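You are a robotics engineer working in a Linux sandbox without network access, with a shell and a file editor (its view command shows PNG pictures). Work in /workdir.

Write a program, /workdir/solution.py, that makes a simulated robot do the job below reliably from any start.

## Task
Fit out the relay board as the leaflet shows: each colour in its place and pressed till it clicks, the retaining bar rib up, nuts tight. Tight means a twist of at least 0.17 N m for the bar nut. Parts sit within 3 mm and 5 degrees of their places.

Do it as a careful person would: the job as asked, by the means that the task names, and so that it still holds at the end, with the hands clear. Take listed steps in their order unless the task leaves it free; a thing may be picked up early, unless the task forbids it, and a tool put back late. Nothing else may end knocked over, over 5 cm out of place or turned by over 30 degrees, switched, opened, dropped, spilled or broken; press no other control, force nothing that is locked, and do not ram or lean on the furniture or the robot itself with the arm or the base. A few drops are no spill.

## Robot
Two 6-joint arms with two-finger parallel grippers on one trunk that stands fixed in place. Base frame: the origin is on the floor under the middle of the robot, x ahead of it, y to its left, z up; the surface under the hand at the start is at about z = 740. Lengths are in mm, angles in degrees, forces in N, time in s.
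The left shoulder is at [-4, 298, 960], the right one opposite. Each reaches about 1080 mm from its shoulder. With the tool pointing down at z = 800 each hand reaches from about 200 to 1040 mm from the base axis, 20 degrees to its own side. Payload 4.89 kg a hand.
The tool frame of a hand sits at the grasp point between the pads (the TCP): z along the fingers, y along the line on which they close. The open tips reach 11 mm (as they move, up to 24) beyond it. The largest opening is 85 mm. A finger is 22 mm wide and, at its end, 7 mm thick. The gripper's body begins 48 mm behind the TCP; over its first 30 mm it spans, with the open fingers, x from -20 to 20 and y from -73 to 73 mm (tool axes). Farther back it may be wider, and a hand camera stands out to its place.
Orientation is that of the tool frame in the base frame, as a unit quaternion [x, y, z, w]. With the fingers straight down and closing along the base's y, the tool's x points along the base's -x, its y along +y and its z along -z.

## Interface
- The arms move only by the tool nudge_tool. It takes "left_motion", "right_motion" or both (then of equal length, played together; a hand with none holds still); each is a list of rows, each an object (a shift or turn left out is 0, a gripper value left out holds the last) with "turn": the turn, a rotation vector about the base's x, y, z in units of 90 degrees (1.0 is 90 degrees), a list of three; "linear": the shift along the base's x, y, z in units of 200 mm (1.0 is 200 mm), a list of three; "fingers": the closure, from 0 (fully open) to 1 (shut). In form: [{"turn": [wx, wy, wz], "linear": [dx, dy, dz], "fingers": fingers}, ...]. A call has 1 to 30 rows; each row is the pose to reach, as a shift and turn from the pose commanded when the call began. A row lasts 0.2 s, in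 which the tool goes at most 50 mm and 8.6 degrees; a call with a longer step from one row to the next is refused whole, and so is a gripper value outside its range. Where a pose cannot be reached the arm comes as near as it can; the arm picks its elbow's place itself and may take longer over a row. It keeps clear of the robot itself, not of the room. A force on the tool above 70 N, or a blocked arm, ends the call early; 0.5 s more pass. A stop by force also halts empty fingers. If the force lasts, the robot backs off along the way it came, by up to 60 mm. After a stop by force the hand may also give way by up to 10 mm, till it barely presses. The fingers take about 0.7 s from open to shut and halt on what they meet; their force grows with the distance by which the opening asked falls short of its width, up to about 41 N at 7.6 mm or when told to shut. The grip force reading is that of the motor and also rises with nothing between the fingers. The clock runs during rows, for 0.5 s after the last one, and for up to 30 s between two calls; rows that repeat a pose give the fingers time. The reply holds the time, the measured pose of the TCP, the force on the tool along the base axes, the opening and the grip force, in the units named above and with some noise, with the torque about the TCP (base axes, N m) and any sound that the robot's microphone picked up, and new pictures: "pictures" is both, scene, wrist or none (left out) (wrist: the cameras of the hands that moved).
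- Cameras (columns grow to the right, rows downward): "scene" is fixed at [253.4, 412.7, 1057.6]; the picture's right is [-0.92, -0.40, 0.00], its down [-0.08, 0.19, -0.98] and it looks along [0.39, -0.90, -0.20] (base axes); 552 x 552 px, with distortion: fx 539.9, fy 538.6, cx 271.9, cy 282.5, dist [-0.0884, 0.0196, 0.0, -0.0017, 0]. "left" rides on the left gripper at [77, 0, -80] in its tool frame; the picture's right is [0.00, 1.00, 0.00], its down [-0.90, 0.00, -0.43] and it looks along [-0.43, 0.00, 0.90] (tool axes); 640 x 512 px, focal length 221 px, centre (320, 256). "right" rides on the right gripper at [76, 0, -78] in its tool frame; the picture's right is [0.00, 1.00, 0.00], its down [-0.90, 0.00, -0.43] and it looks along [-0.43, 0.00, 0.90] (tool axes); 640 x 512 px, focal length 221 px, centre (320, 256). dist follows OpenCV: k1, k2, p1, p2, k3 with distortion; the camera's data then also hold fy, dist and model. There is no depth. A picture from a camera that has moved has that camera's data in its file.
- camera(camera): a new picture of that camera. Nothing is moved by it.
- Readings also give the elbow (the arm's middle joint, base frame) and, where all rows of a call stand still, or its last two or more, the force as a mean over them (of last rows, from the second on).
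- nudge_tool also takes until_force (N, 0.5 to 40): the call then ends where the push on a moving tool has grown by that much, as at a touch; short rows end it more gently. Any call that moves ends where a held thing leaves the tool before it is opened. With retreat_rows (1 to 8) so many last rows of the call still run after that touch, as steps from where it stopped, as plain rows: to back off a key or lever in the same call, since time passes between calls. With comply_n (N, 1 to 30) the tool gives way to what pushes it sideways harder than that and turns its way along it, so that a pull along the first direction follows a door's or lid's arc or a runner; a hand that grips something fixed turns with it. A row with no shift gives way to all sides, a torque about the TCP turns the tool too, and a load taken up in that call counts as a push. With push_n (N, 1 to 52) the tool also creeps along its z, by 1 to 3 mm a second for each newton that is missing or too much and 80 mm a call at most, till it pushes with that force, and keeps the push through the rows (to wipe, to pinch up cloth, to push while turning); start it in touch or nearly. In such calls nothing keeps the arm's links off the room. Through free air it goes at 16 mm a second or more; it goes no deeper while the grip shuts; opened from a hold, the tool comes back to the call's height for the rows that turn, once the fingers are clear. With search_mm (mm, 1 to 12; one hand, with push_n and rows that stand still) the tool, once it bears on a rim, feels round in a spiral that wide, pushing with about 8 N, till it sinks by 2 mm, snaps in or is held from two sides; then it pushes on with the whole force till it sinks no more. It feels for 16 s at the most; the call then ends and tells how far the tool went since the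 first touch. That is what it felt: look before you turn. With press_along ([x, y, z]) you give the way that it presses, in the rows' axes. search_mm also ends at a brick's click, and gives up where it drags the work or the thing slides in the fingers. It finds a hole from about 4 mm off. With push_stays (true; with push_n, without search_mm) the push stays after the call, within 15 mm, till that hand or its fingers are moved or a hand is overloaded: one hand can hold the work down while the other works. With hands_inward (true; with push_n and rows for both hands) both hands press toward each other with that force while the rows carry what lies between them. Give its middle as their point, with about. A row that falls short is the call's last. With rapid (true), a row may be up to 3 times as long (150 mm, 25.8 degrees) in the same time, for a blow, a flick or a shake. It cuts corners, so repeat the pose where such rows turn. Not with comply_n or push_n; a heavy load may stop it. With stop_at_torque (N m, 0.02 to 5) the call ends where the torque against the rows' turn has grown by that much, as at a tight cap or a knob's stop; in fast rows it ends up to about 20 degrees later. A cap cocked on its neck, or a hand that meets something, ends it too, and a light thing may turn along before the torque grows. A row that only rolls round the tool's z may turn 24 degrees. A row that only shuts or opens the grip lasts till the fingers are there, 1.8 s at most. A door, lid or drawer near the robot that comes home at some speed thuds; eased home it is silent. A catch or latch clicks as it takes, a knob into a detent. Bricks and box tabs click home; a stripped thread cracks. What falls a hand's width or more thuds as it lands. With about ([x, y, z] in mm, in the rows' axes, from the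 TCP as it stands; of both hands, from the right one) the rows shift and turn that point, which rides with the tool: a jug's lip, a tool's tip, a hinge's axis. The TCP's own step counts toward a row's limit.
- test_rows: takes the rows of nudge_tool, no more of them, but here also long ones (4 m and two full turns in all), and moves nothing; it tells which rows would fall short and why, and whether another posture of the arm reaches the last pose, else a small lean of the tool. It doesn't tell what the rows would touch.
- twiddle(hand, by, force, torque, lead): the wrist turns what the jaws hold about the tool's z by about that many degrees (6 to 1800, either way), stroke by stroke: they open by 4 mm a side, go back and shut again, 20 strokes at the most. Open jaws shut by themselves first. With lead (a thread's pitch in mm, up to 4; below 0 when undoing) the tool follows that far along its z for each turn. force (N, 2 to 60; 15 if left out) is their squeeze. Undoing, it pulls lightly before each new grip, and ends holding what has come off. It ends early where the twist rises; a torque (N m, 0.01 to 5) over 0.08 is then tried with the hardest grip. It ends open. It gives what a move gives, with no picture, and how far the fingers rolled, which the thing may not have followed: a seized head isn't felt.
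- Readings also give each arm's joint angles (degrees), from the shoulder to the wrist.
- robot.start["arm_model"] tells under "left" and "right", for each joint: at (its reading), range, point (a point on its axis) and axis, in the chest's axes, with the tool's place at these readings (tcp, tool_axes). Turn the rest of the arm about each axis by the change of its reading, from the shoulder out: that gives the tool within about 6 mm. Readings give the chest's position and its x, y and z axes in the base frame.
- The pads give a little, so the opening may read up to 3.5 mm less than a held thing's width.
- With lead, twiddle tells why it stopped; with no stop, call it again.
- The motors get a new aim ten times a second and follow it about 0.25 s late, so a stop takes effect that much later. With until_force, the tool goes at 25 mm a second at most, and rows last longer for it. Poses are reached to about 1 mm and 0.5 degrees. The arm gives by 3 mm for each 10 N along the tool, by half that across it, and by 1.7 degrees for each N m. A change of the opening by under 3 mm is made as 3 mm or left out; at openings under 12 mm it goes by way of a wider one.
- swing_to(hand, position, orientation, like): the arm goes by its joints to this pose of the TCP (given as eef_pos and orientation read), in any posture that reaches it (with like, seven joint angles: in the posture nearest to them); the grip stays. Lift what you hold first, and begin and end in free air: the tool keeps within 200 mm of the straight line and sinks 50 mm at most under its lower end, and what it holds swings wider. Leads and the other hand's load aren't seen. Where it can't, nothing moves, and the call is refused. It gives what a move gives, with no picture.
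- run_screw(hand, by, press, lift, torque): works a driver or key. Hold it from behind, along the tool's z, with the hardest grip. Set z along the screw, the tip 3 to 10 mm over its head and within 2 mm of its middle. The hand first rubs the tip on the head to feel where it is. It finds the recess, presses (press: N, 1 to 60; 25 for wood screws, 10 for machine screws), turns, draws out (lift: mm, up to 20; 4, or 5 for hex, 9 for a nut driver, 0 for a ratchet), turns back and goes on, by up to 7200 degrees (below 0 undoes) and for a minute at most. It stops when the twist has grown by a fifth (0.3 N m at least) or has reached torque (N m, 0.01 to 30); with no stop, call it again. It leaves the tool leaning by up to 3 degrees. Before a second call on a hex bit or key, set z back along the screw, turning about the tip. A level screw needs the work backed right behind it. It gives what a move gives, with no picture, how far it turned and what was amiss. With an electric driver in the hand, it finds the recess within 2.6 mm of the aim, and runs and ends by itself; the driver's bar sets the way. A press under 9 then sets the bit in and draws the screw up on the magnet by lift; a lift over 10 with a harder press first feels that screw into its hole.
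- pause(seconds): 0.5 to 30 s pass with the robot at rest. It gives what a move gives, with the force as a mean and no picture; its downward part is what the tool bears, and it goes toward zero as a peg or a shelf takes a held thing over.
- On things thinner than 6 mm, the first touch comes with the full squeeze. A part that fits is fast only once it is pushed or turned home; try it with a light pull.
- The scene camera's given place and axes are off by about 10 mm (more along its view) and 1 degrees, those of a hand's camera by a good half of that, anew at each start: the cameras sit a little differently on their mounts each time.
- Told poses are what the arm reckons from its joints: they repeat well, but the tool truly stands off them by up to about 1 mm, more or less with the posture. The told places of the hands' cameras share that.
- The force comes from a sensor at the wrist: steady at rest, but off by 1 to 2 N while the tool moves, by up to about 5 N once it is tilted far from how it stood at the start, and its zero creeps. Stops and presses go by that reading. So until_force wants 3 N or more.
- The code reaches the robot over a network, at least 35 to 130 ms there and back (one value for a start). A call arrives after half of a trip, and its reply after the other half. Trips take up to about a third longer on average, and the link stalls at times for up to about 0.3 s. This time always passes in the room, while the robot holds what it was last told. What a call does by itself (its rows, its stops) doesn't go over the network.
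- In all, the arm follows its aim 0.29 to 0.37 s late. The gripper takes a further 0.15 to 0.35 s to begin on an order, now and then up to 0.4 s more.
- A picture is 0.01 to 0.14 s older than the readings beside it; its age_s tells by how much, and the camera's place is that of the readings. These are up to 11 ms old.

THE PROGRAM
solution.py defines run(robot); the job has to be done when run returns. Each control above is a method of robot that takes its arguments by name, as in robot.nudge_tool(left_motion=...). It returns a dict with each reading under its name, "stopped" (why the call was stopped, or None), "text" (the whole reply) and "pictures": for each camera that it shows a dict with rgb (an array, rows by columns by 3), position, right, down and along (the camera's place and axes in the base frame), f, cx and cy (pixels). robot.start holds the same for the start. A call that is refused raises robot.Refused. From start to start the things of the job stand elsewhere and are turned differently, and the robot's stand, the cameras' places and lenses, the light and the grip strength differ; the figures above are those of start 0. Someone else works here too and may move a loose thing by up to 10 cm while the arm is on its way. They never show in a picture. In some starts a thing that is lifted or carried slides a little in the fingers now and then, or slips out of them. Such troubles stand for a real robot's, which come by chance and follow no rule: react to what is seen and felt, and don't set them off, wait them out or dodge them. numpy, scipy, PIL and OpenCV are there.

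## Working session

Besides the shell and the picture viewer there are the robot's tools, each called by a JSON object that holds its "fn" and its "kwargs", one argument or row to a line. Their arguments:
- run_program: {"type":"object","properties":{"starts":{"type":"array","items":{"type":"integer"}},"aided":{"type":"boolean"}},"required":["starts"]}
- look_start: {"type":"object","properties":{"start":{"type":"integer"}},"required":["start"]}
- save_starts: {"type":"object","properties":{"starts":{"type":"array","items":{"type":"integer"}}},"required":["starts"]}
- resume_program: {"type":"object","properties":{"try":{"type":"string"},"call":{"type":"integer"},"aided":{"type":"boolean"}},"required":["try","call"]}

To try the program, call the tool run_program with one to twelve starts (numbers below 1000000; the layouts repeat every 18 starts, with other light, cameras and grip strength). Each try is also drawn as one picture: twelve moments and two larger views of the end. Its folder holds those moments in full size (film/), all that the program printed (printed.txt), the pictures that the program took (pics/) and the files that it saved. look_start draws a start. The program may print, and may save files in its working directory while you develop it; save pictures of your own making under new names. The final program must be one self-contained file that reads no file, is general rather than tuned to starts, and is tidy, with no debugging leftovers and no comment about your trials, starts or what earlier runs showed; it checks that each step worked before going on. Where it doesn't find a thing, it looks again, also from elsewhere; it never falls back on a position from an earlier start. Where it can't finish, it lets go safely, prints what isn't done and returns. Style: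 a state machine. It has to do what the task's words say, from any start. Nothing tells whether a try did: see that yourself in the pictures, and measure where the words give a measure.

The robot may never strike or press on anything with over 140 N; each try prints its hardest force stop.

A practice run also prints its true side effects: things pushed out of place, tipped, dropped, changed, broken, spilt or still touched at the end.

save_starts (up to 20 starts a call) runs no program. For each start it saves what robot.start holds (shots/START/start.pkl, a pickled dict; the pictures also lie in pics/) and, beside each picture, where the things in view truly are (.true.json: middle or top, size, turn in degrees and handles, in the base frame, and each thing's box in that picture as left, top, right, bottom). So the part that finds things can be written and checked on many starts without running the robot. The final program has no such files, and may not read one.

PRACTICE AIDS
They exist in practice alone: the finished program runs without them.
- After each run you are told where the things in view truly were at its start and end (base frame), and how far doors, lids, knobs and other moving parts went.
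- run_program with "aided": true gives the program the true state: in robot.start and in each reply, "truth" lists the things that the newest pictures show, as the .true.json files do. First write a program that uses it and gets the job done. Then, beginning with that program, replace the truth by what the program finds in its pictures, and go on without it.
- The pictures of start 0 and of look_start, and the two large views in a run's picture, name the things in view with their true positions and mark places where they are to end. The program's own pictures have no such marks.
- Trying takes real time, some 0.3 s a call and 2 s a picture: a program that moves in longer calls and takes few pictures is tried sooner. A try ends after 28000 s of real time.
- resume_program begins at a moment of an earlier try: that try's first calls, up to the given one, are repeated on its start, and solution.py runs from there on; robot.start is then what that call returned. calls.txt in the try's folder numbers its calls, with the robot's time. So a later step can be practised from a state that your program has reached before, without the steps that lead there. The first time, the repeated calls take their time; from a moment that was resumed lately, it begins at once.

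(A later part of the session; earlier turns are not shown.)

```bash
cd /workdir && cat dev/src/80_job.py
```

```text
# --------------------------------------------------------------------------- the state machine

OUTLOOKS = ((25, 0), (20, 25), (20, -25), (35, 0), (5, 0))   # pitch and yaw to seek the board with
SEARCH_WIDTHS = (3, 5)   # of the spirals in which a way in is felt for
PLUG_PUSHES = (20, 30, 40)       # N, tried in turn till a plug has snapped in
NUT_LEAD, NUT_THREAD = 1.0, 6.0  # how far a nut goes in one turn, and in all
NUT_TORQUE = 0.33        # N m asked of the wrist, which leaves well over the 0.17 that is due
SETBACKS, STATES = 14, 200       # allowed for each step


class Job:
    """Each state is a method that does its share and returns the next state, or None."""

    def __init__(self, robot):
        self.robot = robot
        self.arms = [Arm(robot, hand) for hand in ('right', 'left')]
        self.overviews = [arm.view() for arm in self.arms]
        self.ruled_out = []      # places that seemed to hold what was sought, and did not
        self.views = []
        self.todo = leaflet()
        self.bench = self.arm = self.part = self.plan = None
        self.setbacks = self.vain_searches = self.states = 0

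    def run(self):
        state = self.find_board
        while state:
            self.states += 1
            if self.setbacks > SETBACKS or self.states > STATES:
                state = self.withdraw
            try:
                state = state()
            except Exception as trouble:     # a refused call or any other fault is a setback too
                print(f'{state.__name__}: {trouble}')
                state = self.after_setback(state)
        for step in self.todo:
            print('not done:', step)

    def after_setback(self, state):
        self.setbacks += 1
        if state == self.withdraw:
            return None
        return self.recover if self.bench and self.bench.parts else self.look_about

    @property
    def step(self):
        return self.todo[0]

    @property
    def goal(self):
        return self.bench.board @ self.step.place

    @property
    def doubt(self):
        """How far a sighting's rating may fall short; it grows while a part cannot be found."""
        return min(0.2 + 0.07 * self.vain_searches, 0.45)

    @property
    def holding(self):
        return -4 < self.arm.opening - self.plan.width < 2.5

    @property
    def held_pose(self):
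        return self.arm.pose @ invert(self.plan.grip)

    @property
    def height(self):
        """How far the held part is above its target."""
        return origin(self.held_pose)[2] - origin(self.plan.target)[2]

    def above_target(self, height):
        """The pose of the tool that has the held part so far above its target."""
        return shift(z=height) @ self.plan.target @ self.plan.grip

    # getting to know the bench

    def find_board(self):
        """Find the board in the hands' pictures, and take the arm that is nearer to it."""
        board, match = guess_board(self.overviews, (650, 0), 750, TABLE_LEVEL + BOARD_HEIGHT, 5.0)
        if match < max(0.7 - 0.04 * self.setbacks, 0.55):
            raise Trouble('the board is not plain to see yet')
        self.arms.sort(key=lambda arm: length(origin(board) - arm.shoulder))
        self.bench = Bench(self.arm, board @ turn(Z, 180 * (board[:3, 0] @ origin(board) < 0)))
        return self.park_other_arm

    def look_about(self):
        """Look ahead with both hands; one that stands far out to the side is drawn in for that."""
        pitch, yaw = OUTLOOKS[(self.setbacks - 1) % len(OUTLOOKS)]
        level = TABLE_LEVEL + 350
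        for arm in self.arms:
            x, y, z = origin(arm.pose)
            arm.move(shift(z=max(level - z, 0)) @ arm.pose, 30)
            outlook = shift(x, np.clip(y, -480, 480), level) @ turn(Z, yaw) @ turn(Y, -pitch) @ DOWN
            self.overviews.append(arm.move(outlook, 30, look=True))
        return self.find_board

    def park_other_arm(self):
        """Draw the arm that is farther from the board out of the way."""
        idle = self.arms[1]
        for x, y in ((380, 420), (330, 330), (380, 200)):
            parked = shift(x, -y * idle.side, TABLE_LEVEL + 310) @ DOWN
            way = route(idle, blind_space(self.bench.board, idle), idle.pose, parked, [FULL_OPENING])
            if way is not None:
                idle.follow(way)
                break
        return self.confirm_board

    def confirm_board(self):
        """Make sure of the board by its sockets."""
        bench = self.bench
        for yaw in (0, 60, -60):
            for view in bench.look_at(origin(bench.board), 260, yaw):
                board, sockets = board_near(view, bench.board)
                if sockets >= 5:
                    bench.board, self.views = board, [view]
                    return self.calibrate_camera
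                self.overviews.append(view)
        raise Trouble('the sockets were not seen')

    def calibrate_camera(self):
        """Find how the camera sits on the hand, by looking at the sockets from all sides."""
        bench, boards = self.bench, [self.bench.board]
        for yaw, pitch in ((-80, 20), (-140, 0), (0, 22), (0, -20), (80, 20), (130, 0)):
            for view in bench.look_at(origin(bench.board), 205, yaw, pitch):
                board, sockets = best_fit([board_near(view, bench.board),
                                           board_in_view(view, bench.board, 24)])
                if sockets >= 4 and length(turn_between(board, bench.board)) < 5:
                    self.views.append(view)
                    boards.append(board)
        sides = np.array([view.tool[:2, 1] for view in self.views])
        if len(sides) < 4 or (sides @ sides.T).min() > 0.3:
            raise Trouble('the sockets were not seen from enough sides')
        self.arm.mount, bench.board = calibrate(self.views, boards, self.arm.mount)
        return self.map_table

    def map_table(self):
        """Look the table over, feel its level, and find the parts."""
        bench, arm = self.bench, self.arm
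        views = self.views + bench.look_over()
        bench.draw_map(views)
        level = self.feel_table() + BOARD_HEIGHT
        arm.mount, bench.board = calibrate(views, [bench.board] * len(views), arm.mount, level)
        bench.draw_map(views)
        bench.take_stock(views)
        self.views, self.setbacks = [], 0
        return self.choose

    def feel_table(self):
        """The table's level, by a touch of the shut fingers on a bare spot near the board."""
        bench, arm, space = self.bench, self.arm, self.bench.space()
        x, y, yaw = grid(np.arange(-200.0, 180, 10), np.arange(-300.0, 300, 10), (0, 90, -90))
        tools = bench.table @ shift(x, y, tip_reach(0) + 2) @ turn(Z, yaw) @ DOWN
        room, inland = space.room(origin(tools)[:, None])
        costs = np.hypot(x, y) + abs(yaw) / 3 + 300 * ramp(np.minimum(room, inland - 20), 32, 12)
        for k in admitted(costs, lambda some: Planner(arm, space, None).takes(tools[some], 0, ROOMY)):
            bench.go(hover(tools[k]), 1, look=False)
            arm.feel(hover(tools[k], 5), 4, 6)
            met = arm.feel(hover(tools[k], -8), 0.5, 3.5)
            level = origin(arm.pose)[2] - tip_reach(0)
            arm.move(hover(tools[k]))
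            if met and abs(level - bench.level) < 4:
                return level
        return bench.level

    # choosing and finding the next part

    def choose(self):
        """Decide which part to take next, and how."""
        self.part = None
        if not self.todo:
            return self.withdraw
        bench, step = self.bench, self.step
        parts = [part for part in bench.loose if (part.kind, part.colour) == (step.kind, step.colour)]
        parts.sort(key=lambda part: length(part.middle - origin(self.goal)))
        if not parts:
            return self.search
        circuit = footprint(rectangle(*CIRCUIT_HALF))
        on_board = [part for part in bench.loose if (bench.outline(part, 0) & circuit).any()]
        choices = [(part, self.goal if part in parts else None) for part in on_board or parts]
        for part, goal in choices:
            if (part.flat or part.views) and self.adopt(part, goal, (ROOMY, NARROW)):
                return self.approach
            if not part.views:
                self.part = part
                return self.study
        for part, goal in choices:
            if self.adopt(part, goal, (TIGHT,)):
                return self.approach
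        self.part = choices[0][0]
        return self.make_room

    def adopt(self, part, goal, rooms, away_from=None):
        """Make a plan for a part, and tell whether there is one."""
        self.part, planner = part, self.bench.planner(part)
        if away_from:
            planner.space.open_top = planner.space.open_top & ~self.bench.around(away_from.middle, 110)
        for pose in part.kind.readings(part.pose):
            self.plan = planner.plan(pose, goal, rooms)
            if self.plan:
                part.pose = pose
                return True
        return False

    def make_room(self):
        """Free a part that the hand cannot get at: move its neighbours away, or take it askew."""
        bench, hemmed = self.bench, self.part
        zone = bench.around(hemmed.middle, 110)
        near = [part for part in bench.loose
                if part is not hemmed and (bench.outline(part, 0) & zone).any()]
        if not bench.planner(hemmed, near).plan(hemmed.pose, None, (TIGHT,)):
            self.plan = bench.planner(hemmed).askew(hemmed.pose)
            if self.plan:
                return self.approach
        for part in sorted(near, key=lambda part: length(part.middle - hemmed.middle)):
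            if self.adopt(part, None, (ROOMY, NARROW, TIGHT), hemmed):
                return self.approach if part.flat or part.views else self.study
        self.part = hemmed
        raise Trouble(f'there is no way to take the {hemmed}')

    def study(self):
        """Look at the part closely from three sides, and fit it afresh."""
        bench, part, ground = self.bench, self.part, self.bench.ground()
        distance = 240 if part.kind is BAR else 195
        part.views = bench.screen(bench.look_round(part.middle, distance), part.colour)
        if not part.views:
            raise Trouble(f'the {part} cannot be looked at')
        if part.kind is BAR:
            pose, rating = fit_bar(part.views, part.pose, ground)
        else:
            sighting = (part.views, part.kind, part.colour)
            slanted = best_fit([fit_freely(*sighting, part.middle, ground),
                                refine_freely(*sighting, part.pose, 2, 8, ground)])
            pose, rating = best_fit(fit_flat(*sighting, np.r_[spot[:2], bench.level])
                                    for spot in (part.middle, part.kind.middle(slanted[0])))
            on_table = ground.clearance(place(pose, part.kind.shape.probes)) > -1
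            part.flat = on_table and rating > slanted[1] - 0.07
            pose, rating = (pose, rating) if part.flat else slanted
        another = any(length(other.middle - part.kind.middle(pose)) < 10
                      for other in bench.loose if other is not part)
        if another or rating < part.kind.rating - self.doubt:
            self.ruled_out.append(part.middle)
            raise Trouble(f'the {part} is not where it seemed to be')
        part.pose = pose
        return self.choose

    def search(self):
        """Look for a part round where it was last known to be, and then all over the table."""
        bench, lost = self.bench, self.part
        if lost in bench.loose:
            bench.forget(lost)
        sought, self.part = lost or self.step, None
        if not bench.missing()[sought.kind, sought.colour]:
            return self.choose
        where = bench.map.open_top.copy()
        for spot in self.ruled_out[-3:]:
            where &= ~bench.around(spot, 12)
        if lost:
            spot = np.r_[lost.middle[:2], bench.level + BOARD_HEIGHT]
            if bench.retrieve(bench.look_round(spot, 250), lost.kind, lost.colour,
                              where & bench.around(spot, 190), self.doubt):
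                return self.choose
        yaw = (0, 50, -50)[self.vain_searches % 3]
        if bench.retrieve(bench.look_over(yaw) + bench.look_round(origin(bench.board), 230),
                          sought.kind, sought.colour, where, self.doubt):
            return self.choose
        self.vain_searches += 1
        self.ruled_out = []
        raise Trouble(f'the {sought.colour} {sought.kind.name} is not to be seen')

    # handling a part

    def approach(self):
        """Go above the grip, and make sure by a picture that the part lies as it should."""
        bench, part, plan = self.bench, self.part, self.plan
        views = bench.screen([bench.go(hover(part.pose @ plan.grip), plan.opening)], part.colour)
        if part.flat:
            pose, _ = refine_flat(views, part.kind, part.colour, part.pose, 2, 4)
        else:
            pose, _ = refine_freely(views + part.views, part.kind, part.colour, part.pose, 1, 2.5,
                                    bench.ground())
        match, moved = Match(views[0], part.kind, part.colour, pose), part.offset(pose)
        allowance = self.doubt + 0.1 if part.views else 0.1
        unlike = match.share > 0.3 and match(pose) < part.kind.rating - allowance
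        if not part.views and (unlike or moved > 4.5):
            return self.study
        if unlike:
            self.ruled_out.append(part.middle)
            raise Trouble(f'the {part} is not where it was')
        tools, part.pose = np.array([part.pose, pose]) @ plan.grip, pose
        free = bench.planner(part).takes(tools, plan.width, (plan.room[0], TIGHT[1]))
        if moved < 6 and (free[1] or free[0] and moved < 3):
            return self.take if plan.stroke is None else self.tip_over
        return self.choose

    def tip_over(self):
        """Tip the bar, which lies rib down, onto its side with the shut fingers."""
        arm, part, plan = self.arm, self.part, self.plan
        tool = part.pose @ plan.grip
        if arm.feel(hover(tool, 5), 4, 6):
            raise Trouble(f'the fingers met something above the {part}')
        arm.move(hover(tool, 1), 1)
        arm.call(part.pose @ plan.stroke, until_force=20)
        self.bench.pick_up(part)
        self.bench.put_down(plan.target)
        arm.move(hover(arm.pose), 10)
        return self.choose

    def take(self):
        """Come down round the part, shut the fingers and lift."""
        arm, part, plan = self.arm, self.part, self.plan
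        tool = part.pose @ plan.grip
        arm.move(hover(tool, HOVER - 8), 6)
        arm.feel(tool, 2.5, 5)
        miss = place(invert(tool), origin(arm.pose)[None])[0]
        if length(miss) > 3.5:
            self.bench.notice_touch()
            raise Trouble(f'the fingers met something beside the {part}')
        arm.set_fingers(0)
        if part.kind is BAR and arm.opening > plan.width + 2.5:      # they have caught its plate
            arm.set_fingers(plan.opening)
            arm.move(hover(arm.pose, 2))
            arm.set_fingers(0)
        if not self.holding:
            opening = arm.opening
            arm.set_fingers(plan.opening)
            raise Trouble(f'the fingers shut to {opening:.0f} mm, not on the {part}')
        plan.grip = plan.grip @ shift(miss[0], 0, miss[2])
        self.bench.pick_up(part)
        arm.move(hover(tool), 8)
        return self.carry

    def carry(self):
        """Bring the part above its target."""
        part, plan = self.part, self.plan
        height = max(HOVER, self.step.entry + 20) if plan.final else HOVER
        self.bench.go(self.above_target(height), load=place(invert(plan.grip), part.kind.shape.surface),
                      look=False)
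        self.make_sure_of_hold()
        if not plan.final:
            return self.set_down
        fittings = {NUT: self.start_nut, PILLAR: self.slip_on, BAR: self.slip_on}
        return fittings.get(part.kind, self.plug_in)

    def make_sure_of_hold(self):
        if not self.holding:
            raise Trouble(f'the {self.part} has left the fingers')

    def set_down(self):
        """Lower the part till it touches the table, and let go."""
        for height, step, force in ((8, 4, 6), (-6, 0.5, 3), (-20, 0.5, 3)):
            if self.arm.feel(self.above_target(height), step, force):
                break
        if self.height > 14:
            raise Trouble('the spot on the table is not free')
        square = abs(self.plan.rest[2, :3]).max() > 0.999
        as_planned = abs(self.height) < 3.5 and not self.setbacks
        self.let_go(self.plan.target, ROOMY[0])
        self.part.flat = square and as_planned and self.part.kind is not BAR
        return self.choose

    def let_go(self, pose, gap):
        self.arm.set_fingers(self.plan.width + 2 * gap)
        self.bench.put_down(pose)
        self.arm.move(hover(self.arm.pose), 10)

    # fitting a part

    def lower_to_entry(self):
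        """Lower the part from above its socket or stud till it meets that, or is a little way in."""
        arm, entry = self.arm, self.step.entry
        if self.height < entry + 5:
            arm.move(shift(z=entry + 8 - self.height) @ arm.pose, 5)
        if not arm.feel(self.above_target(entry + 6), 4, 6):
            arm.feel(self.above_target(entry - 8), 0.6, 4)

    def plug_in(self):
        """Feel a plug into its socket, hold it upright there and push it in."""
        arm = self.arm
        arm.heard_snap = False
        for width in SEARCH_WIDTHS:
            self.lower_to_entry()
            arm.feel_round(width, 8)
            self.make_sure_of_hold()
            entered = self.height < RIM_HEIGHT - 1.8
            if entered or arm.heard_snap:
                break
        upright = shift(*origin(self.held_pose) - origin(self.plan.target)) @ self.above_target(0)
        arm.move(upright)
        arm.feel(shift(z=-35) @ upright, 1.2, PLUG_PUSHES[0] + 4)
        if not entered and not arm.heard_snap:
            raise Trouble(f'the {self.step} did not go in')
        self.let_go(self.plan.target, IN_SOCKET[0])
        self.part.fitted = arm.heard_snap
        return self.press_home

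    def press_home(self):
        """Press on a plug's top with the shut fingers, so that it has snapped in and sits square."""
        arm, part, grip = self.arm, self.part, self.plan.grip
        top = part.pose @ shift(*Z * (part.kind.size[2] + tip_reach(0)) - origin(grip)) @ grip
        arm.set_fingers(1)
        met = arm.feel(shift(z=6) @ top, 4, 6) or arm.feel(shift(z=-4) @ top, 0.8, 4)
        for force in PLUG_PUSHES if met else ():
            arm.feel(shift(z=-32) @ top, 1.1, force)
            if arm.heard_snap:
                break
        part.fitted = met and arm.heard_snap
        arm.move(shift(z=35) @ top)
        if not part.fitted:
            raise Trouble(f'the {self.step} did not snap in')
        return self.check

    def slip_on(self):
        """Feel a pillar or the bar over the studs, and push it down to its seat."""
        arm, entry = self.arm, self.step.entry
        for width in SEARCH_WIDTHS:
            self.lower_to_entry()
            if self.height < entry - 7:
                arm.feel(self.above_target(-2), 2, 4)
            if self.height > 1.5:
                arm.feel_round(width, 12)
            if 1.5 < self.height < entry - 4:
                arm.feel(shift(z=-self.height - 20) @ arm.pose, 1.2, 22)
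            self.make_sure_of_hold()
            if self.height < 2.5:
                self.let_go(self.plan.target, IN_SOCKET[0])
                self.part.fitted = True
                return self.check
        raise Trouble(f'the {self.step} did not go down')

    def start_nut(self):
        """Feel a nut onto its stud, where it sinks as far as its thread begins."""
        for width in SEARCH_WIDTHS:
            self.lower_to_entry()
            if self.height > self.step.entry - 4:
                self.arm.feel_round(width, 8)
            self.make_sure_of_hold()
            if self.height < self.step.entry - 3:
                return self.tighten
        raise Trouble(f'the {self.step} did not go on')

    def tighten(self):
        """Run the nut down its stud until the twist rises; take it off again if it will not seat."""
        arm = self.arm
        tight, run_down = False, 0.0
        while not tight and run_down < 1.7 * NUT_THREAD:
            tight, angle = arm.twiddle(1080, NUT_TORQUE, NUT_LEAD)
            run_down += max(angle, 90) / 360 * NUT_LEAD
        if tight and (run_down > NUT_THREAD - 1 or self.height < 1.5):
            self.let_go(self.plan.target, IN_SOCKET[0] + 2)
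            self.part.fitted = True
            return self.check
        for _ in range(4):
            if not self.holding:
                arm.twiddle(-1080, 2 * NUT_TORQUE, -NUT_LEAD)
        raise Trouble(f'the {self.step} did not seat')

    def check(self):
        """Make sure by pictures that the part stays in its place."""
        bench, part = self.bench, self.part

        def in_place(views):
            pose, rating = refine_flat(bench.screen(views, part.colour, part), part.kind, part.colour,
                                       part.pose, 1, 0, 5)
            return rating > 0.5 and part.offset(pose) < 5

        view = self.arm.move(self.arm.pose, look=True)
        bench.notice(view)
        if not in_place([view]) and not in_place(bench.look_round(part.middle, 210)):
            part.fitted = False
            raise Trouble(f'the {self.step} has not stayed there')
        return self.tick_off

    def tick_off(self):
        """Count the step as done."""
        print('done:', self.todo.pop(0))
        self.ruled_out, self.arm.missed = [], []
        self.setbacks = self.vain_searches = self.states = 0
        return self.choose

    # setbacks

    def recover(self):
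        """Back off after a setback, and go on from how things are then."""
        bench, arm = self.bench, self.arm
        arm.read(self.robot.pause(seconds=1))
        if bench.held and not self.holding:
            self.part.pose = self.held_pose
            bench.forget(self.part)
        rises = np.arange(8, bench.level + 115 - origin(arm.pose)[2], 8)
        way = list(itertools.takewhile(lambda pose: arm.solve(pose)[1],
                                       (hover(arm.pose, rise) for rise in rises)))
        if way:
            arm.follow(way)
        if self.part and self.part.fitted:
            return self.tick_off
        return self.put_aside if bench.held else self.search if self.todo else self.withdraw

    def put_aside(self):
        """Find a spot on the table for a part that cannot go where it was meant to."""
        bench, part, plan = self.bench, self.part, self.plan
        if not plan.final:
            taken = footprint(place(invert(bench.table) @ plan.target, part.kind.shape.corners), 15)
            bench.map.heights[taken] = PILLAR.size[2]
        target = bench.planner(part).spot(plan.rest, plan.grip, plan.width, self.arm.pose)
        if target is None:
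            raise Trouble(f'there is no spot for the {part}')
        plan.target, plan.final = target, False
        return self.carry

    def withdraw(self):
        """Let go of anything that is still held, on whatever is below it, and take the hand away."""
        bench, arm = self.bench, self.arm
        if bench is None:
            return None
        if bench.held:
            arm.feel(shift(z=bench.level - origin(arm.pose)[2]) @ arm.pose, 4, 4)
            self.let_go(self.held_pose, NARROW[0])
        bench.look_at(origin(bench.board), 330)
        return None


def run(robot):
    Job(robot).run()
```

```bash
cd /workdir && cat dev/src/70_bench.py dev/src/55_map.py
```

```text
# ------------------------------------------------------------------------------------- bench

@dataclass(eq=False)
class Part:
    kind: Kind
    colour: str
    pose: np.ndarray
    flat: bool = False       # it is known to rest flat on the table
    fitted: bool = False
    views: list = field(default_factory=list)     # close views of it as it lies now

    def __str__(self):
        return f'{self.colour} {self.kind.name}'

    @property
    def middle(self):
        return self.kind.middle(self.pose)

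    def offset(self, pose):
        """How far the part's corners are from those of a pose."""
        corners = self.kind.shape.corners
        return length(place(pose, corners) - place(self.pose, corners)).max()


def blind_space(board, arm):
    """The room that can be counted on before the table is mapped: round the board, and as far to
    the side as the arm stands already."""
    behind = np.arange(MAP_SIZE[0]) + MAP_LOW[0] - 165
    heights = np.clip(behind * LEAFLET_SLOPE, 70, UNSEEN).astype(np.int16)
    links = place(invert(board), arm.solve(arm.pose)[2])
    hand = place(invert(board) @ arm.pose, hand_points(FULL_OPENING)[1])
    wall = min(-435, links[:, 1].min() - 50, hand[:, 1].min() - 17)
    return Space(board @ shift(z=-BOARD_HEIGHT), np.tile(heights[:, None], MAP_SIZE[1]), (wall, 5000))


class Bench:
    """What is known of the board, the table and the parts, and the moves that rely on it."""

    def __init__(self, arm, board):
        self.arm, self.board = arm, board
        self.palette = self.map = self.held = None
        self.parts = []
        self.clutter = np.zeros(MAP_SIZE, bool)      # where things stand that are no parts
        self.touched = np.zeros(MAP_SIZE, bool)      # where the fingers have met something

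    @property
    def table(self):
        return self.board @ shift(z=-BOARD_HEIGHT)

    @property
    def level(self):
        return origin(self.table)[2]

    @property
    def resting(self):
        return [part for part in self.parts if part is not self.held]

    @property
    def loose(self):
        return [part for part in self.resting if not part.fitted]

    # the map

    def outline(self, part, margin):
        return footprint(place(invert(self.table) @ part.pose, part.kind.shape.corners), margin)

    def around(self, spot, radius):
        return footprint(place(invert(self.table), spot + circle(radius)))

    def known_heights(self, without=()):
        """The heights of the board and of the parts."""
        heights = np.zeros(MAP_SIZE, np.int16)
        paint(heights, BOARD_SHAPE, shift(z=BOARD_HEIGHT))
        for part in self.resting:
            if part not in without:
                paint(heights, part.kind.shape, invert(self.table) @ part.pose)
        return heights

    def other_heights(self):
        """The heights of everything else, less the slivers that known things hide from view."""
        covered = footprint(rectangle(*BOARD_HALF), 3)
        for part in self.resting:
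            covered |= self.outline(part, 3)
        heights = np.minimum(self.map.heights, self.map.ceiling) * ~covered
        fringe = cv2.dilate(covered.astype(np.uint8), disc(12)) > 0
        coarse, fine = (cv2.morphologyEx(heights, cv2.MORPH_OPEN, disc(radius)) for radius in (4, 2))
        return np.select([self.touched, fringe], [heights, coarse], fine)

    def space(self, without=()):
        """The room for the arm, perhaps as if some parts were not there."""
        if self.map is None:
            return blind_space(self.board, self.arm)
        heights = np.maximum(self.other_heights(), self.known_heights(without))
        return Space(self.table, heights, self.map.walls, self.map.open_top)

    def ground(self):
        """What a fallen part may lie on: the table, the board and the fitted parts."""
        heights = np.zeros(MAP_SIZE, np.int16)
        paint(heights, SLAB, shift(z=BOARD_HEIGHT))
        for part in self.parts:
            if part.fitted:
                paint(heights, part.kind.shape, invert(self.table) @ part.pose)
        return Space(self.table, cv2.erode(heights, disc(2)), self.map.walls)

    def planner(self, part, without=()):
        return Planner(self.arm, self.space([part, *without]), part.kind)

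    def draw_map(self, views):
        self.palette = Palette(views, self.board)
        self.map = TableMap(self.table)
        self.notice(*views)
        self.map.find_bounds()

    def notice(self, *views):
        """Take views into the map."""
        known = self.known_heights()
        for view in views:
            view.palette = self.palette
            if self.map is not None and self.held is None:
                self.map.update(view, known)

    def notice_touch(self):
        """Take into the map that the fingers have met something, until it is seen not to be so."""
        self.touched |= self.around(origin(self.arm.pose), 55)
        for tip, _ in finger_solids(self.arm.opening)[::2]:
            corners = place(invert(self.table) @ self.arm.pose, tip)
            under = footprint(corners, 2)
            self.map.heights[under] = np.maximum(self.map.heights[under], corners[:, 2].min() + 2)

    # the parts

    def missing(self):
        """How many parts of each kind and colour are not accounted for."""
        return (collections.Counter((step.kind, step.colour) for step in leaflet())
                - collections.Counter((part.kind, part.colour) for part in self.parts))

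    def vacant(self, where):
        """Those cells of the map in which a missing part could lie."""
        where = where & self.map.open_top & ~self.clutter
        for part in self.loose:
            where &= ~self.outline(part, 1)
        return where

    def enrol(self, part, where):
        """Take a part into the list if it lies in those cells of the map."""
        if (self.around(part.middle, 1) & where).any():
            self.parts.append(part)

    def take_stock(self, views):
        """Find the bar, and the parts that rest flat on the table."""
        where = ~footprint(rectangle(*BOARD_HALF))
        self.retrieve(views, BAR, 'metal', self.map.open_top, 0.0)
        for (kind, colour), count in self.missing().items():
            if kind is not BAR:
                vacant = self.vacant(where)
                for pose in find_flat(views, self.table, kind, colour, vacant, count):
                    self.enrol(Part(kind, colour, pose, flat=True), vacant)
        if not self.missing():
            self.clutter = cv2.dilate(self.other_heights(), disc(3)) > 0

    def retrieve(self, views, kind, colour, where, doubt):
        """Look through views for a part, however it lies, and tell whether it was found."""
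        if not views:
            return False
        count, ground = len(self.parts), self.ground()
        self.screen(views, colour)
        if kind is BAR:
            where = self.map.open_top
            pose, rating = find_bar(views, ground, where)
        else:
            where = self.vacant(where)
            pose, rating = find_stray(views, ground, kind, colour, where)
        if rating > kind.rating - doubt:
            self.enrol(Part(kind, colour, pose), where)
        return len(self.parts) > count

    def screen(self, views, colour, subject=None):
        """Let views know which fitted parts stand in the way, or have the colour that is sought."""
        for view in views:
            view.hide_behind([(part.kind.shape, part.pose, part.colour == colour)
                              for part in self.parts if part.fitted and part is not subject])
        return views

    def forget(self, part):
        """Strike off a part that is not where it was; its place counts as taken till seen bare."""
        if part is self.held:
            self.held = None
        else:
            paint(self.map.heights, part.kind.shape, invert(self.table) @ part.pose)
        self.parts.remove(part)

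    def pick_up(self, part):
        near = self.outline(part, 12)
        self.map.heights[near] = self.other_heights()[near]
        self.held = part

    def put_down(self, pose):
        part, self.held = self.held, None
        part.pose, part.flat, part.views = pose, False, []

    # moves

    def go(self, pose, opening=None, load=None, look=True):
        """Go to a pose by a free way, and look from there."""
        openings = {round(self.arm.opening), round(opening or self.arm.opening)}
        way = route(self.arm, self.space(), self.arm.pose, pose, openings, load)
        if way is None:
            raise Trouble('there is no free way')
        view = self.arm.follow(way, opening, look)
        if look:
            self.notice(view)
        return view

    def look_at(self, target, distance, yaw=0.0, pitch=0.0):
        """A view of a place, from about the given side of the board, as a list of one or none."""
        arm, space = self.arm, self.space()
        poses, distances, yaws, pitches, rolls = viewpoints(
            arm, target, distance + np.array([0, 50, 110]), np.arange(-180.0, 180, 15),
            pitch + np.array([0, 10, 20, 30, 45]), (0, 15, -15, 30, -30))
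        costs = (abs(pitches - pitch) + abs(rolls) + abs(wrap(yaws - yaw - heading(self.board))) / 4
                 + (distances - distance) / 2)
        for k in admitted(costs, lambda some: space.admits(arm, poses[some], FULL_OPENING, 12), 6):
            if route(arm, space, arm.pose, poses[k], {round(arm.opening), FULL_OPENING}) is not None:
                return [self.go(poses[k], FULL_OPENING)]
        return []

    def look_round(self, target, distance):
        """Views of a place from three sides."""
        return [view for yaw, pitch in ((0, 0), (75, 15), (-75, 15))
                for view in self.look_at(target, distance, yaw, pitch)]

    def look_over(self, yaw=0.0):
        """Views of the table all round the board."""
        spots = ((-130, 0), (-130, 250), (10, 270), (140, 250), (150, 0), (140, -250), (10, -270),
                 (-130, -250))
        return [view for x, y in spots for view in self.look_at(
            origin(self.table @ shift(x, y)), 280, yaw, 10 * (x > 100))]


# ------------------------------------------------------------------------------- the table top
# Maps have cells of 1 mm.  Their frame is the board's, lowered to the table.

MAP_LOW = np.array([-420, -560])
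MAP_SIZE = np.array([920, 1360])
CELL = 3                 # of the coarse maps
COARSE = np.moveaxis(np.indices(MAP_SIZE), 0, -1)[::CELL, ::CELL] + MAP_LOW
UNSEEN = 270
LEAFLET_SLOPE = 1.8
LEVELS = (0, 3, 6, 10, 14, 18, 22, 27, 32, 38, 45, 52, 60, 70, 82, 96, 115, 140, 170, 210)


def footprint(points, margin=0):
    """The cells under the hull of some points."""
    cells = np.zeros(MAP_SIZE, np.uint8)
    fill_hull(cells, (points[:, :2] - MAP_LOW)[:, ::-1], 1)
    return cv2.dilate(cells, disc(margin)) > 0


def paint(heights, shape, pose):
    """Raise a map to the top of a shape."""
    corners = place(pose, shape.corners)[:, :2]
    low = np.clip(np.floor(corners.min(0)).astype(int) - MAP_LOW, 0, MAP_SIZE - 1)
    high = np.clip(np.ceil(corners.max(0)).astype(int) - MAP_LOW, 0, MAP_SIZE - 1) + 1
    x, y = grid(*[np.arange(a, b) for a, b in zip(low, high)])
    far = 1e6
    eye = np.r_[corners.mean(0), far]
    depth = shape.cast(place(invert(pose), eye[None])[0],
                       place(invert(pose), np.c_[x + MAP_LOW[0], y + MAP_LOW[1], 0 * x]))[0]
    heights[x, y] = np.maximum(heights[x, y], np.clip(np.round(far * (1 - depth)), 0, UNSEEN))


class TableMap:
    """How high things on the table can be at the most: nothing stands where a camera has seen
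    through to the bare table."""

    def __init__(self, table):
        self.table = table
        self.heights = np.full(MAP_SIZE, UNSEEN, np.int16)
        self.bare = np.zeros(MAP_SIZE, bool)

    def homography(self, view, level):
        """From the map's columns and rows at a level to a view's pixels."""
        lens = np.array([[view.focal, 0, view.centre[0], 0], [0, view.focal, view.centre[1], 0],
                         [0, 0, 1, 0]])
        cells = np.array([[0, 1, MAP_LOW[0]], [1, 0, MAP_LOW[1]], [0, 0, level], [0, 0, 1]])
        return lens @ invert(view.camera) @ self.table @ cells

    def to_map(self, view, mask, level):
        return cv2.warpPerspective(mask, self.homography(view, level), tuple(MAP_SIZE[::-1]),
                                   flags=cv2.INTER_NEAREST | cv2.WARP_INVERSE_MAP) > 0

    def update(self, view, known):
        """Lower the map where a view shows bare table, and raise it where the view shows
        something that neither the map nor the known heights account for."""
        height = view.eye[2] - origin(self.table)[2]
        levels = [level for level in LEVELS if level < height - 25]
        usable = (view.free > 0.99) & (-view.rays[..., 2] > max(height / 480, 0.4))
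        table = view.likeness('table')
        clear = cv2.medianBlur((usable & (table > 0.85)).astype(np.uint8), 3)
        patches = ndimage.label(cv2.morphologyEx(clear, cv2.MORPH_OPEN, disc(1)))[0]
        clear = ((patches > 0) & (np.bincount(patches.ravel())[patches] > 1500)).astype(np.uint8)
        for level in levels[::-1]:
            seen = self.to_map(view, clear, level)
            self.heights[seen & (self.heights > level)] = level
        self.bare |= seen
        standing = np.maximum(self.heights, known)
        hidden = np.zeros_like(clear)
        for level in levels:
            hidden |= cv2.warpPerspective((standing > level).astype(np.uint8),
                                          self.homography(view, level), clear.shape[::-1],
                                          flags=cv2.INTER_NEAREST)
        new = usable & (table < 0.2) & (cv2.dilate(hidden, disc(4)) == 0)
        new = cv2.morphologyEx(new.astype(np.uint8), cv2.MORPH_OPEN, disc(3))
        for level in levels if new.any() else ():
            if 0 < level <= PILLAR.size[2]:
                self.heights[self.to_map(view, new, level) & (self.heights < level)] = level

    def find_bounds(self):
        """Work out the table's front edge, the walls beside it and the foot of the leaflets."""
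        x, y = (np.arange(size) + low for size, low in zip(MAP_SIZE, MAP_LOW))
        self.front = x[self.bare.sum(1) > 100][0]
        rows = self.bare[(x > self.front) & (x < 150)]
        right, left = y[rows.argmax(1)], y[::-1][rows[:, ::-1].argmax(1)]
        self.walls = tuple(
            np.median(edge) + 12 * side if np.percentile(abs(edge - np.median(edge)), 70) < 3
            else 5000.0 * side for edge, side in ((right, -1), (left, 1)))
        covered = ~ndimage.maximum_filter1d(self.bare, 61, axis=0, origin=-30) & (x > 120)[:, None]
        foot = ndimage.median_filter(x[covered.argmax(0)], 101)
        self.ceiling = np.where(x[:, None] > foot, 8 + LEAFLET_SLOPE * (x[:, None] - foot), UNSEEN)
        inside = (y > np.median(right)) & (y < np.median(left))
        self.open_top = (x[:, None] > self.front) & (x[:, None] < foot) & inside
        beside = (y < self.walls[0] + 16) | (y > self.walls[1] - 16)
        self.ceiling[(x[:, None] < self.front + 3) | beside] = 0
        self.ceiling = np.minimum(self.ceiling, UNSEEN).astype(np.int16)


def evidence(views, table, colour, levels):
    """Coarse maps of how much the views agree on a colour at each of some levels."""
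    layers = []
    for level in levels:
        points = place(table, np.dstack([COARSE, np.full(COARSE.shape[:2], level)]))
        total, seen = 0.0, (520.0 / 200) ** -4
        for view in views:
            weight = view.sees(points) * (length(points - view.eye) / 200) ** -4
            total = total + weight * sample(view.likeness(colour), view.project(points))
            seen = seen + weight
        layers.append(total / seen)
    return np.array(layers, np.float32)


def spots_in(found, reach):
    """Yields the middles of the blobs in a coarse map with their strength, the strongest first."""
    while True:
        strength = found.max()
        near = length(COARSE - COARSE.reshape(-1, 2)[found.argmax()]) < reach
        if strength < 0.25:
            return
        spot = COARSE[near & (found > 0.7 * strength)].mean(0)
        found[near] = 0
        yield np.r_[spot, 0.0], strength


def views_of(views, point, count, radius=22.0):
    """The views that show a place best, and from different sides."""
    ring = point + circle(radius, sides=6)
    ranks = {view: length(view.eye - point) + 0.5 * length((view.eye - point)[:2])
             + 300 * (1 - view.sees(ring).mean()) for view in views if view.sees(point[None])[0]}
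    chosen = []
    while ranks and len(chosen) < count:
        chosen.append(min(ranks, key=ranks.get))
        del ranks[chosen[-1]]
        for view in ranks:
            ranks[view] += 100 * (unit(view.eye - point) @ unit(chosen[-1].eye - point) > 0.97)
    return chosen


def blobs(found, where):
    """What stands out in a coarse map in blobs of a part's size, in those cells of the map."""
    wide = cv2.morphologyEx(found, cv2.MORPH_OPEN, np.ones((1, 66 // CELL)))
    return (cv2.GaussianBlur(found, (0, 0), 4 / CELL) - wide) * where[::CELL, ::CELL]


def find_flat(views, table, kind, colour, where, count):
    """The poses of up to so many parts of a kind that rest flat on the table."""
    top = place(kind.rests[0 if kind.round else 1][0], kind.shape.corners)[:, 2].max()
    found = blobs(evidence(views, table, colour, (11, top - 2)).max(0), where)
    fits = []
    for spot, strength in itertools.islice(spots_in(found, kind.shape.radius), count + 7):
        if len(fits) >= count and strength < 0.6:
            break
        spot = origin(table @ shift(*spot))
        best = views_of(views, spot + Z * top / 2, 3)
        pose, rating = fit_flat(best, kind, colour, spot) if best else (None, 0.0)
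        if rating > kind.rating:
            fits.append((pose, rating))
            found[footprint(place(invert(table) @ pose, kind.shape.corners), 8)[::CELL, ::CELL]] = 0
    poses = []
    for pose, _ in sorted(fits, key=lambda fit: -fit[1]):
        if all(length(kind.middle(pose) - kind.middle(other)) > 14 for other in poses):
            poses.append(pose)
    return poses[:count]


def find_stray(views, ground, kind, colour, where):
    """The likeliest pose of a part that may have fallen onto anything, and its rating."""
    levels = np.arange(10, 80, 8)
    above = levels[:, None, None] - ground.heights[::CELL, ::CELL]
    layers = evidence(views, ground.table, colour, levels) * ((above > 5) & (above < 30))
    fits = []
    for spot, _ in itertools.islice(spots_in(blobs(layers.max(0), where), kind.shape.radius), 6):
        spot = origin(ground.table @ shift(*spot))
        best = views_of(views, np.r_[spot[:2], ground.levels_near(spot)[-1] + 15], 3)
        pose, rating = fit_freely(best, kind, colour, spot, ground) if best else (None, 0.0)
        if rating > 0 and where[ground.cells(kind.middle(pose)[None])[1]]:
            fits.append((pose, rating))
        if best_fit(fits)[1] > kind.rating:
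            break
    return best_fit(fits)


def find_bar(views, ground, where):
    """The bar's pose and its rating.  It may rest at a slant, or rolled onto an edge."""
    half, fits = 45, []
    for level in (9, 30, 52):
        found = evidence(views, ground.table, 'metal', (level + 1, level + 13)).max(0)
        best, best_angle = np.zeros(found.shape), np.zeros(found.shape)
        for angle in np.arange(0.0, 180, 2):
            pattern = np.zeros((2 * half + 1,) * 2, np.float32)
            for outline, value in ((rectangle(130, 26), -0.4), (rectangle(118, 12), 1.0)):
                fill_hull(pattern, place(turn(Z, angle), outline)[:, 1::-1] / CELL + half, value)
            match = cv2.filter2D(found, -1, pattern / (pattern > 0).sum()) * where[::CELL, ::CELL]
            best_angle[match > best] = angle
            best = np.maximum(best, match)
        for _ in range(3):
            peak = np.unravel_index(best.argmax(), best.shape)
            if best[peak] < 0.2 or best_fit(fits)[1] > BAR.rating:
                break
            pose = ground.table @ shift(*COARSE[peak], level) @ turn(Z, best_angle[peak])
            fits.append(fit_bar(views_of(views, origin(pose), 5, 110), pose, ground))
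            best[length(COARSE - COARSE[peak]) < 40] = 0
        if best_fit(fits)[1] > BAR.rating:
            break
    return best_fit(fits)


BAR_LIES = (0, 119, -119, 180)       # the rolls in which it rests on a level face


def rolled(pose, roll):
    """A pose of the bar with its plate where it is, but rolled by an angle from lying rib up."""
    along, plate = pose[:3, 0], shift(z=PLATE_THICKNESS / 2)
    across = unit(np.cross(Z, along))
    rib_up = frame(along, across, np.cross(along, across), origin(pose @ plate))
    return rib_up @ turn(X, roll) @ invert(plate)


def fit_bar(views, pose, ground):
    """The best pose of the bar near a given one, rolled any way, and its rating."""
    def fitted(guess, spread, rounds):
        fit, rating = refine(views, BAR, 'metal', guess, spread, guess, rounds, ground)
        return fit, rating - 0.5 * wrong_side_up(views, fit)

    fits = []
    for guesses in ([pose] + [rolled(pose, roll) for roll in (0, 35, -35)],
                    [rolled(pose, roll) for roll in BAR_LIES[1:]]):
        best, _ = best_fit(fits + [fitted(guess, (5, 3, 5, 8, 2.5, 1.2), 9) for guess in guesses])
        slid = best @ shift(np.arange(-40.0, 41, 2))
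        best = slid[rate([Match(view, BAR, 'metal', best) for view in views], slid).argmax()]
        fits.append(fitted(best, (1.5, 1, 1.5, 5, 0.7, 0.4), 12))
        if fits[-1][1] > BAR.rating + 0.1:
            break
    best, rating = best_fit(fits)
    roll = min(BAR_LIES, key=lambda roll: length(turn_between(best, rolled(best, roll))))
    roughly, _ = fitted(rolled(best, roll), (5, 2.5, 2.5, 0, 0.7, 0.4), 9)
    lying = fitted(roughly, (1, 0.7, 1, 0, 0.5, 0.3), 6)
    return lying if lying[1] > rating - 0.04 else (best, rating)     # a slight roll looks like none


def wrong_side_up(views, pose):
    """Whether views belie a pose of the bar: the rib draws lines along it; its underside is plain."""
    x, y = np.meshgrid(np.arange(-60.0, 61, 3), np.arange(-8.0, 9))
    belied = []
    for view in views:
        facing = unit(view.eye - origin(pose)) @ pose[:3, 2]
        points = place(pose, np.stack([x, y, 0 * x + PLATE_THICKNESS * (facing > 0)], -1))
        tones = sample(view.tones().mean(-1), view.project(points))[:, view.sees(points).all(0)]
        if abs(facing) > 0.7 and tones.shape[1] > 8:
            lined = abs(np.median(2 * tones[2:-2] - tones[4:] - tones[:-4], 1)).max() > 0.02
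            belied.append(lined != (facing > 0))
    return bool(belied) and all(belied)
```

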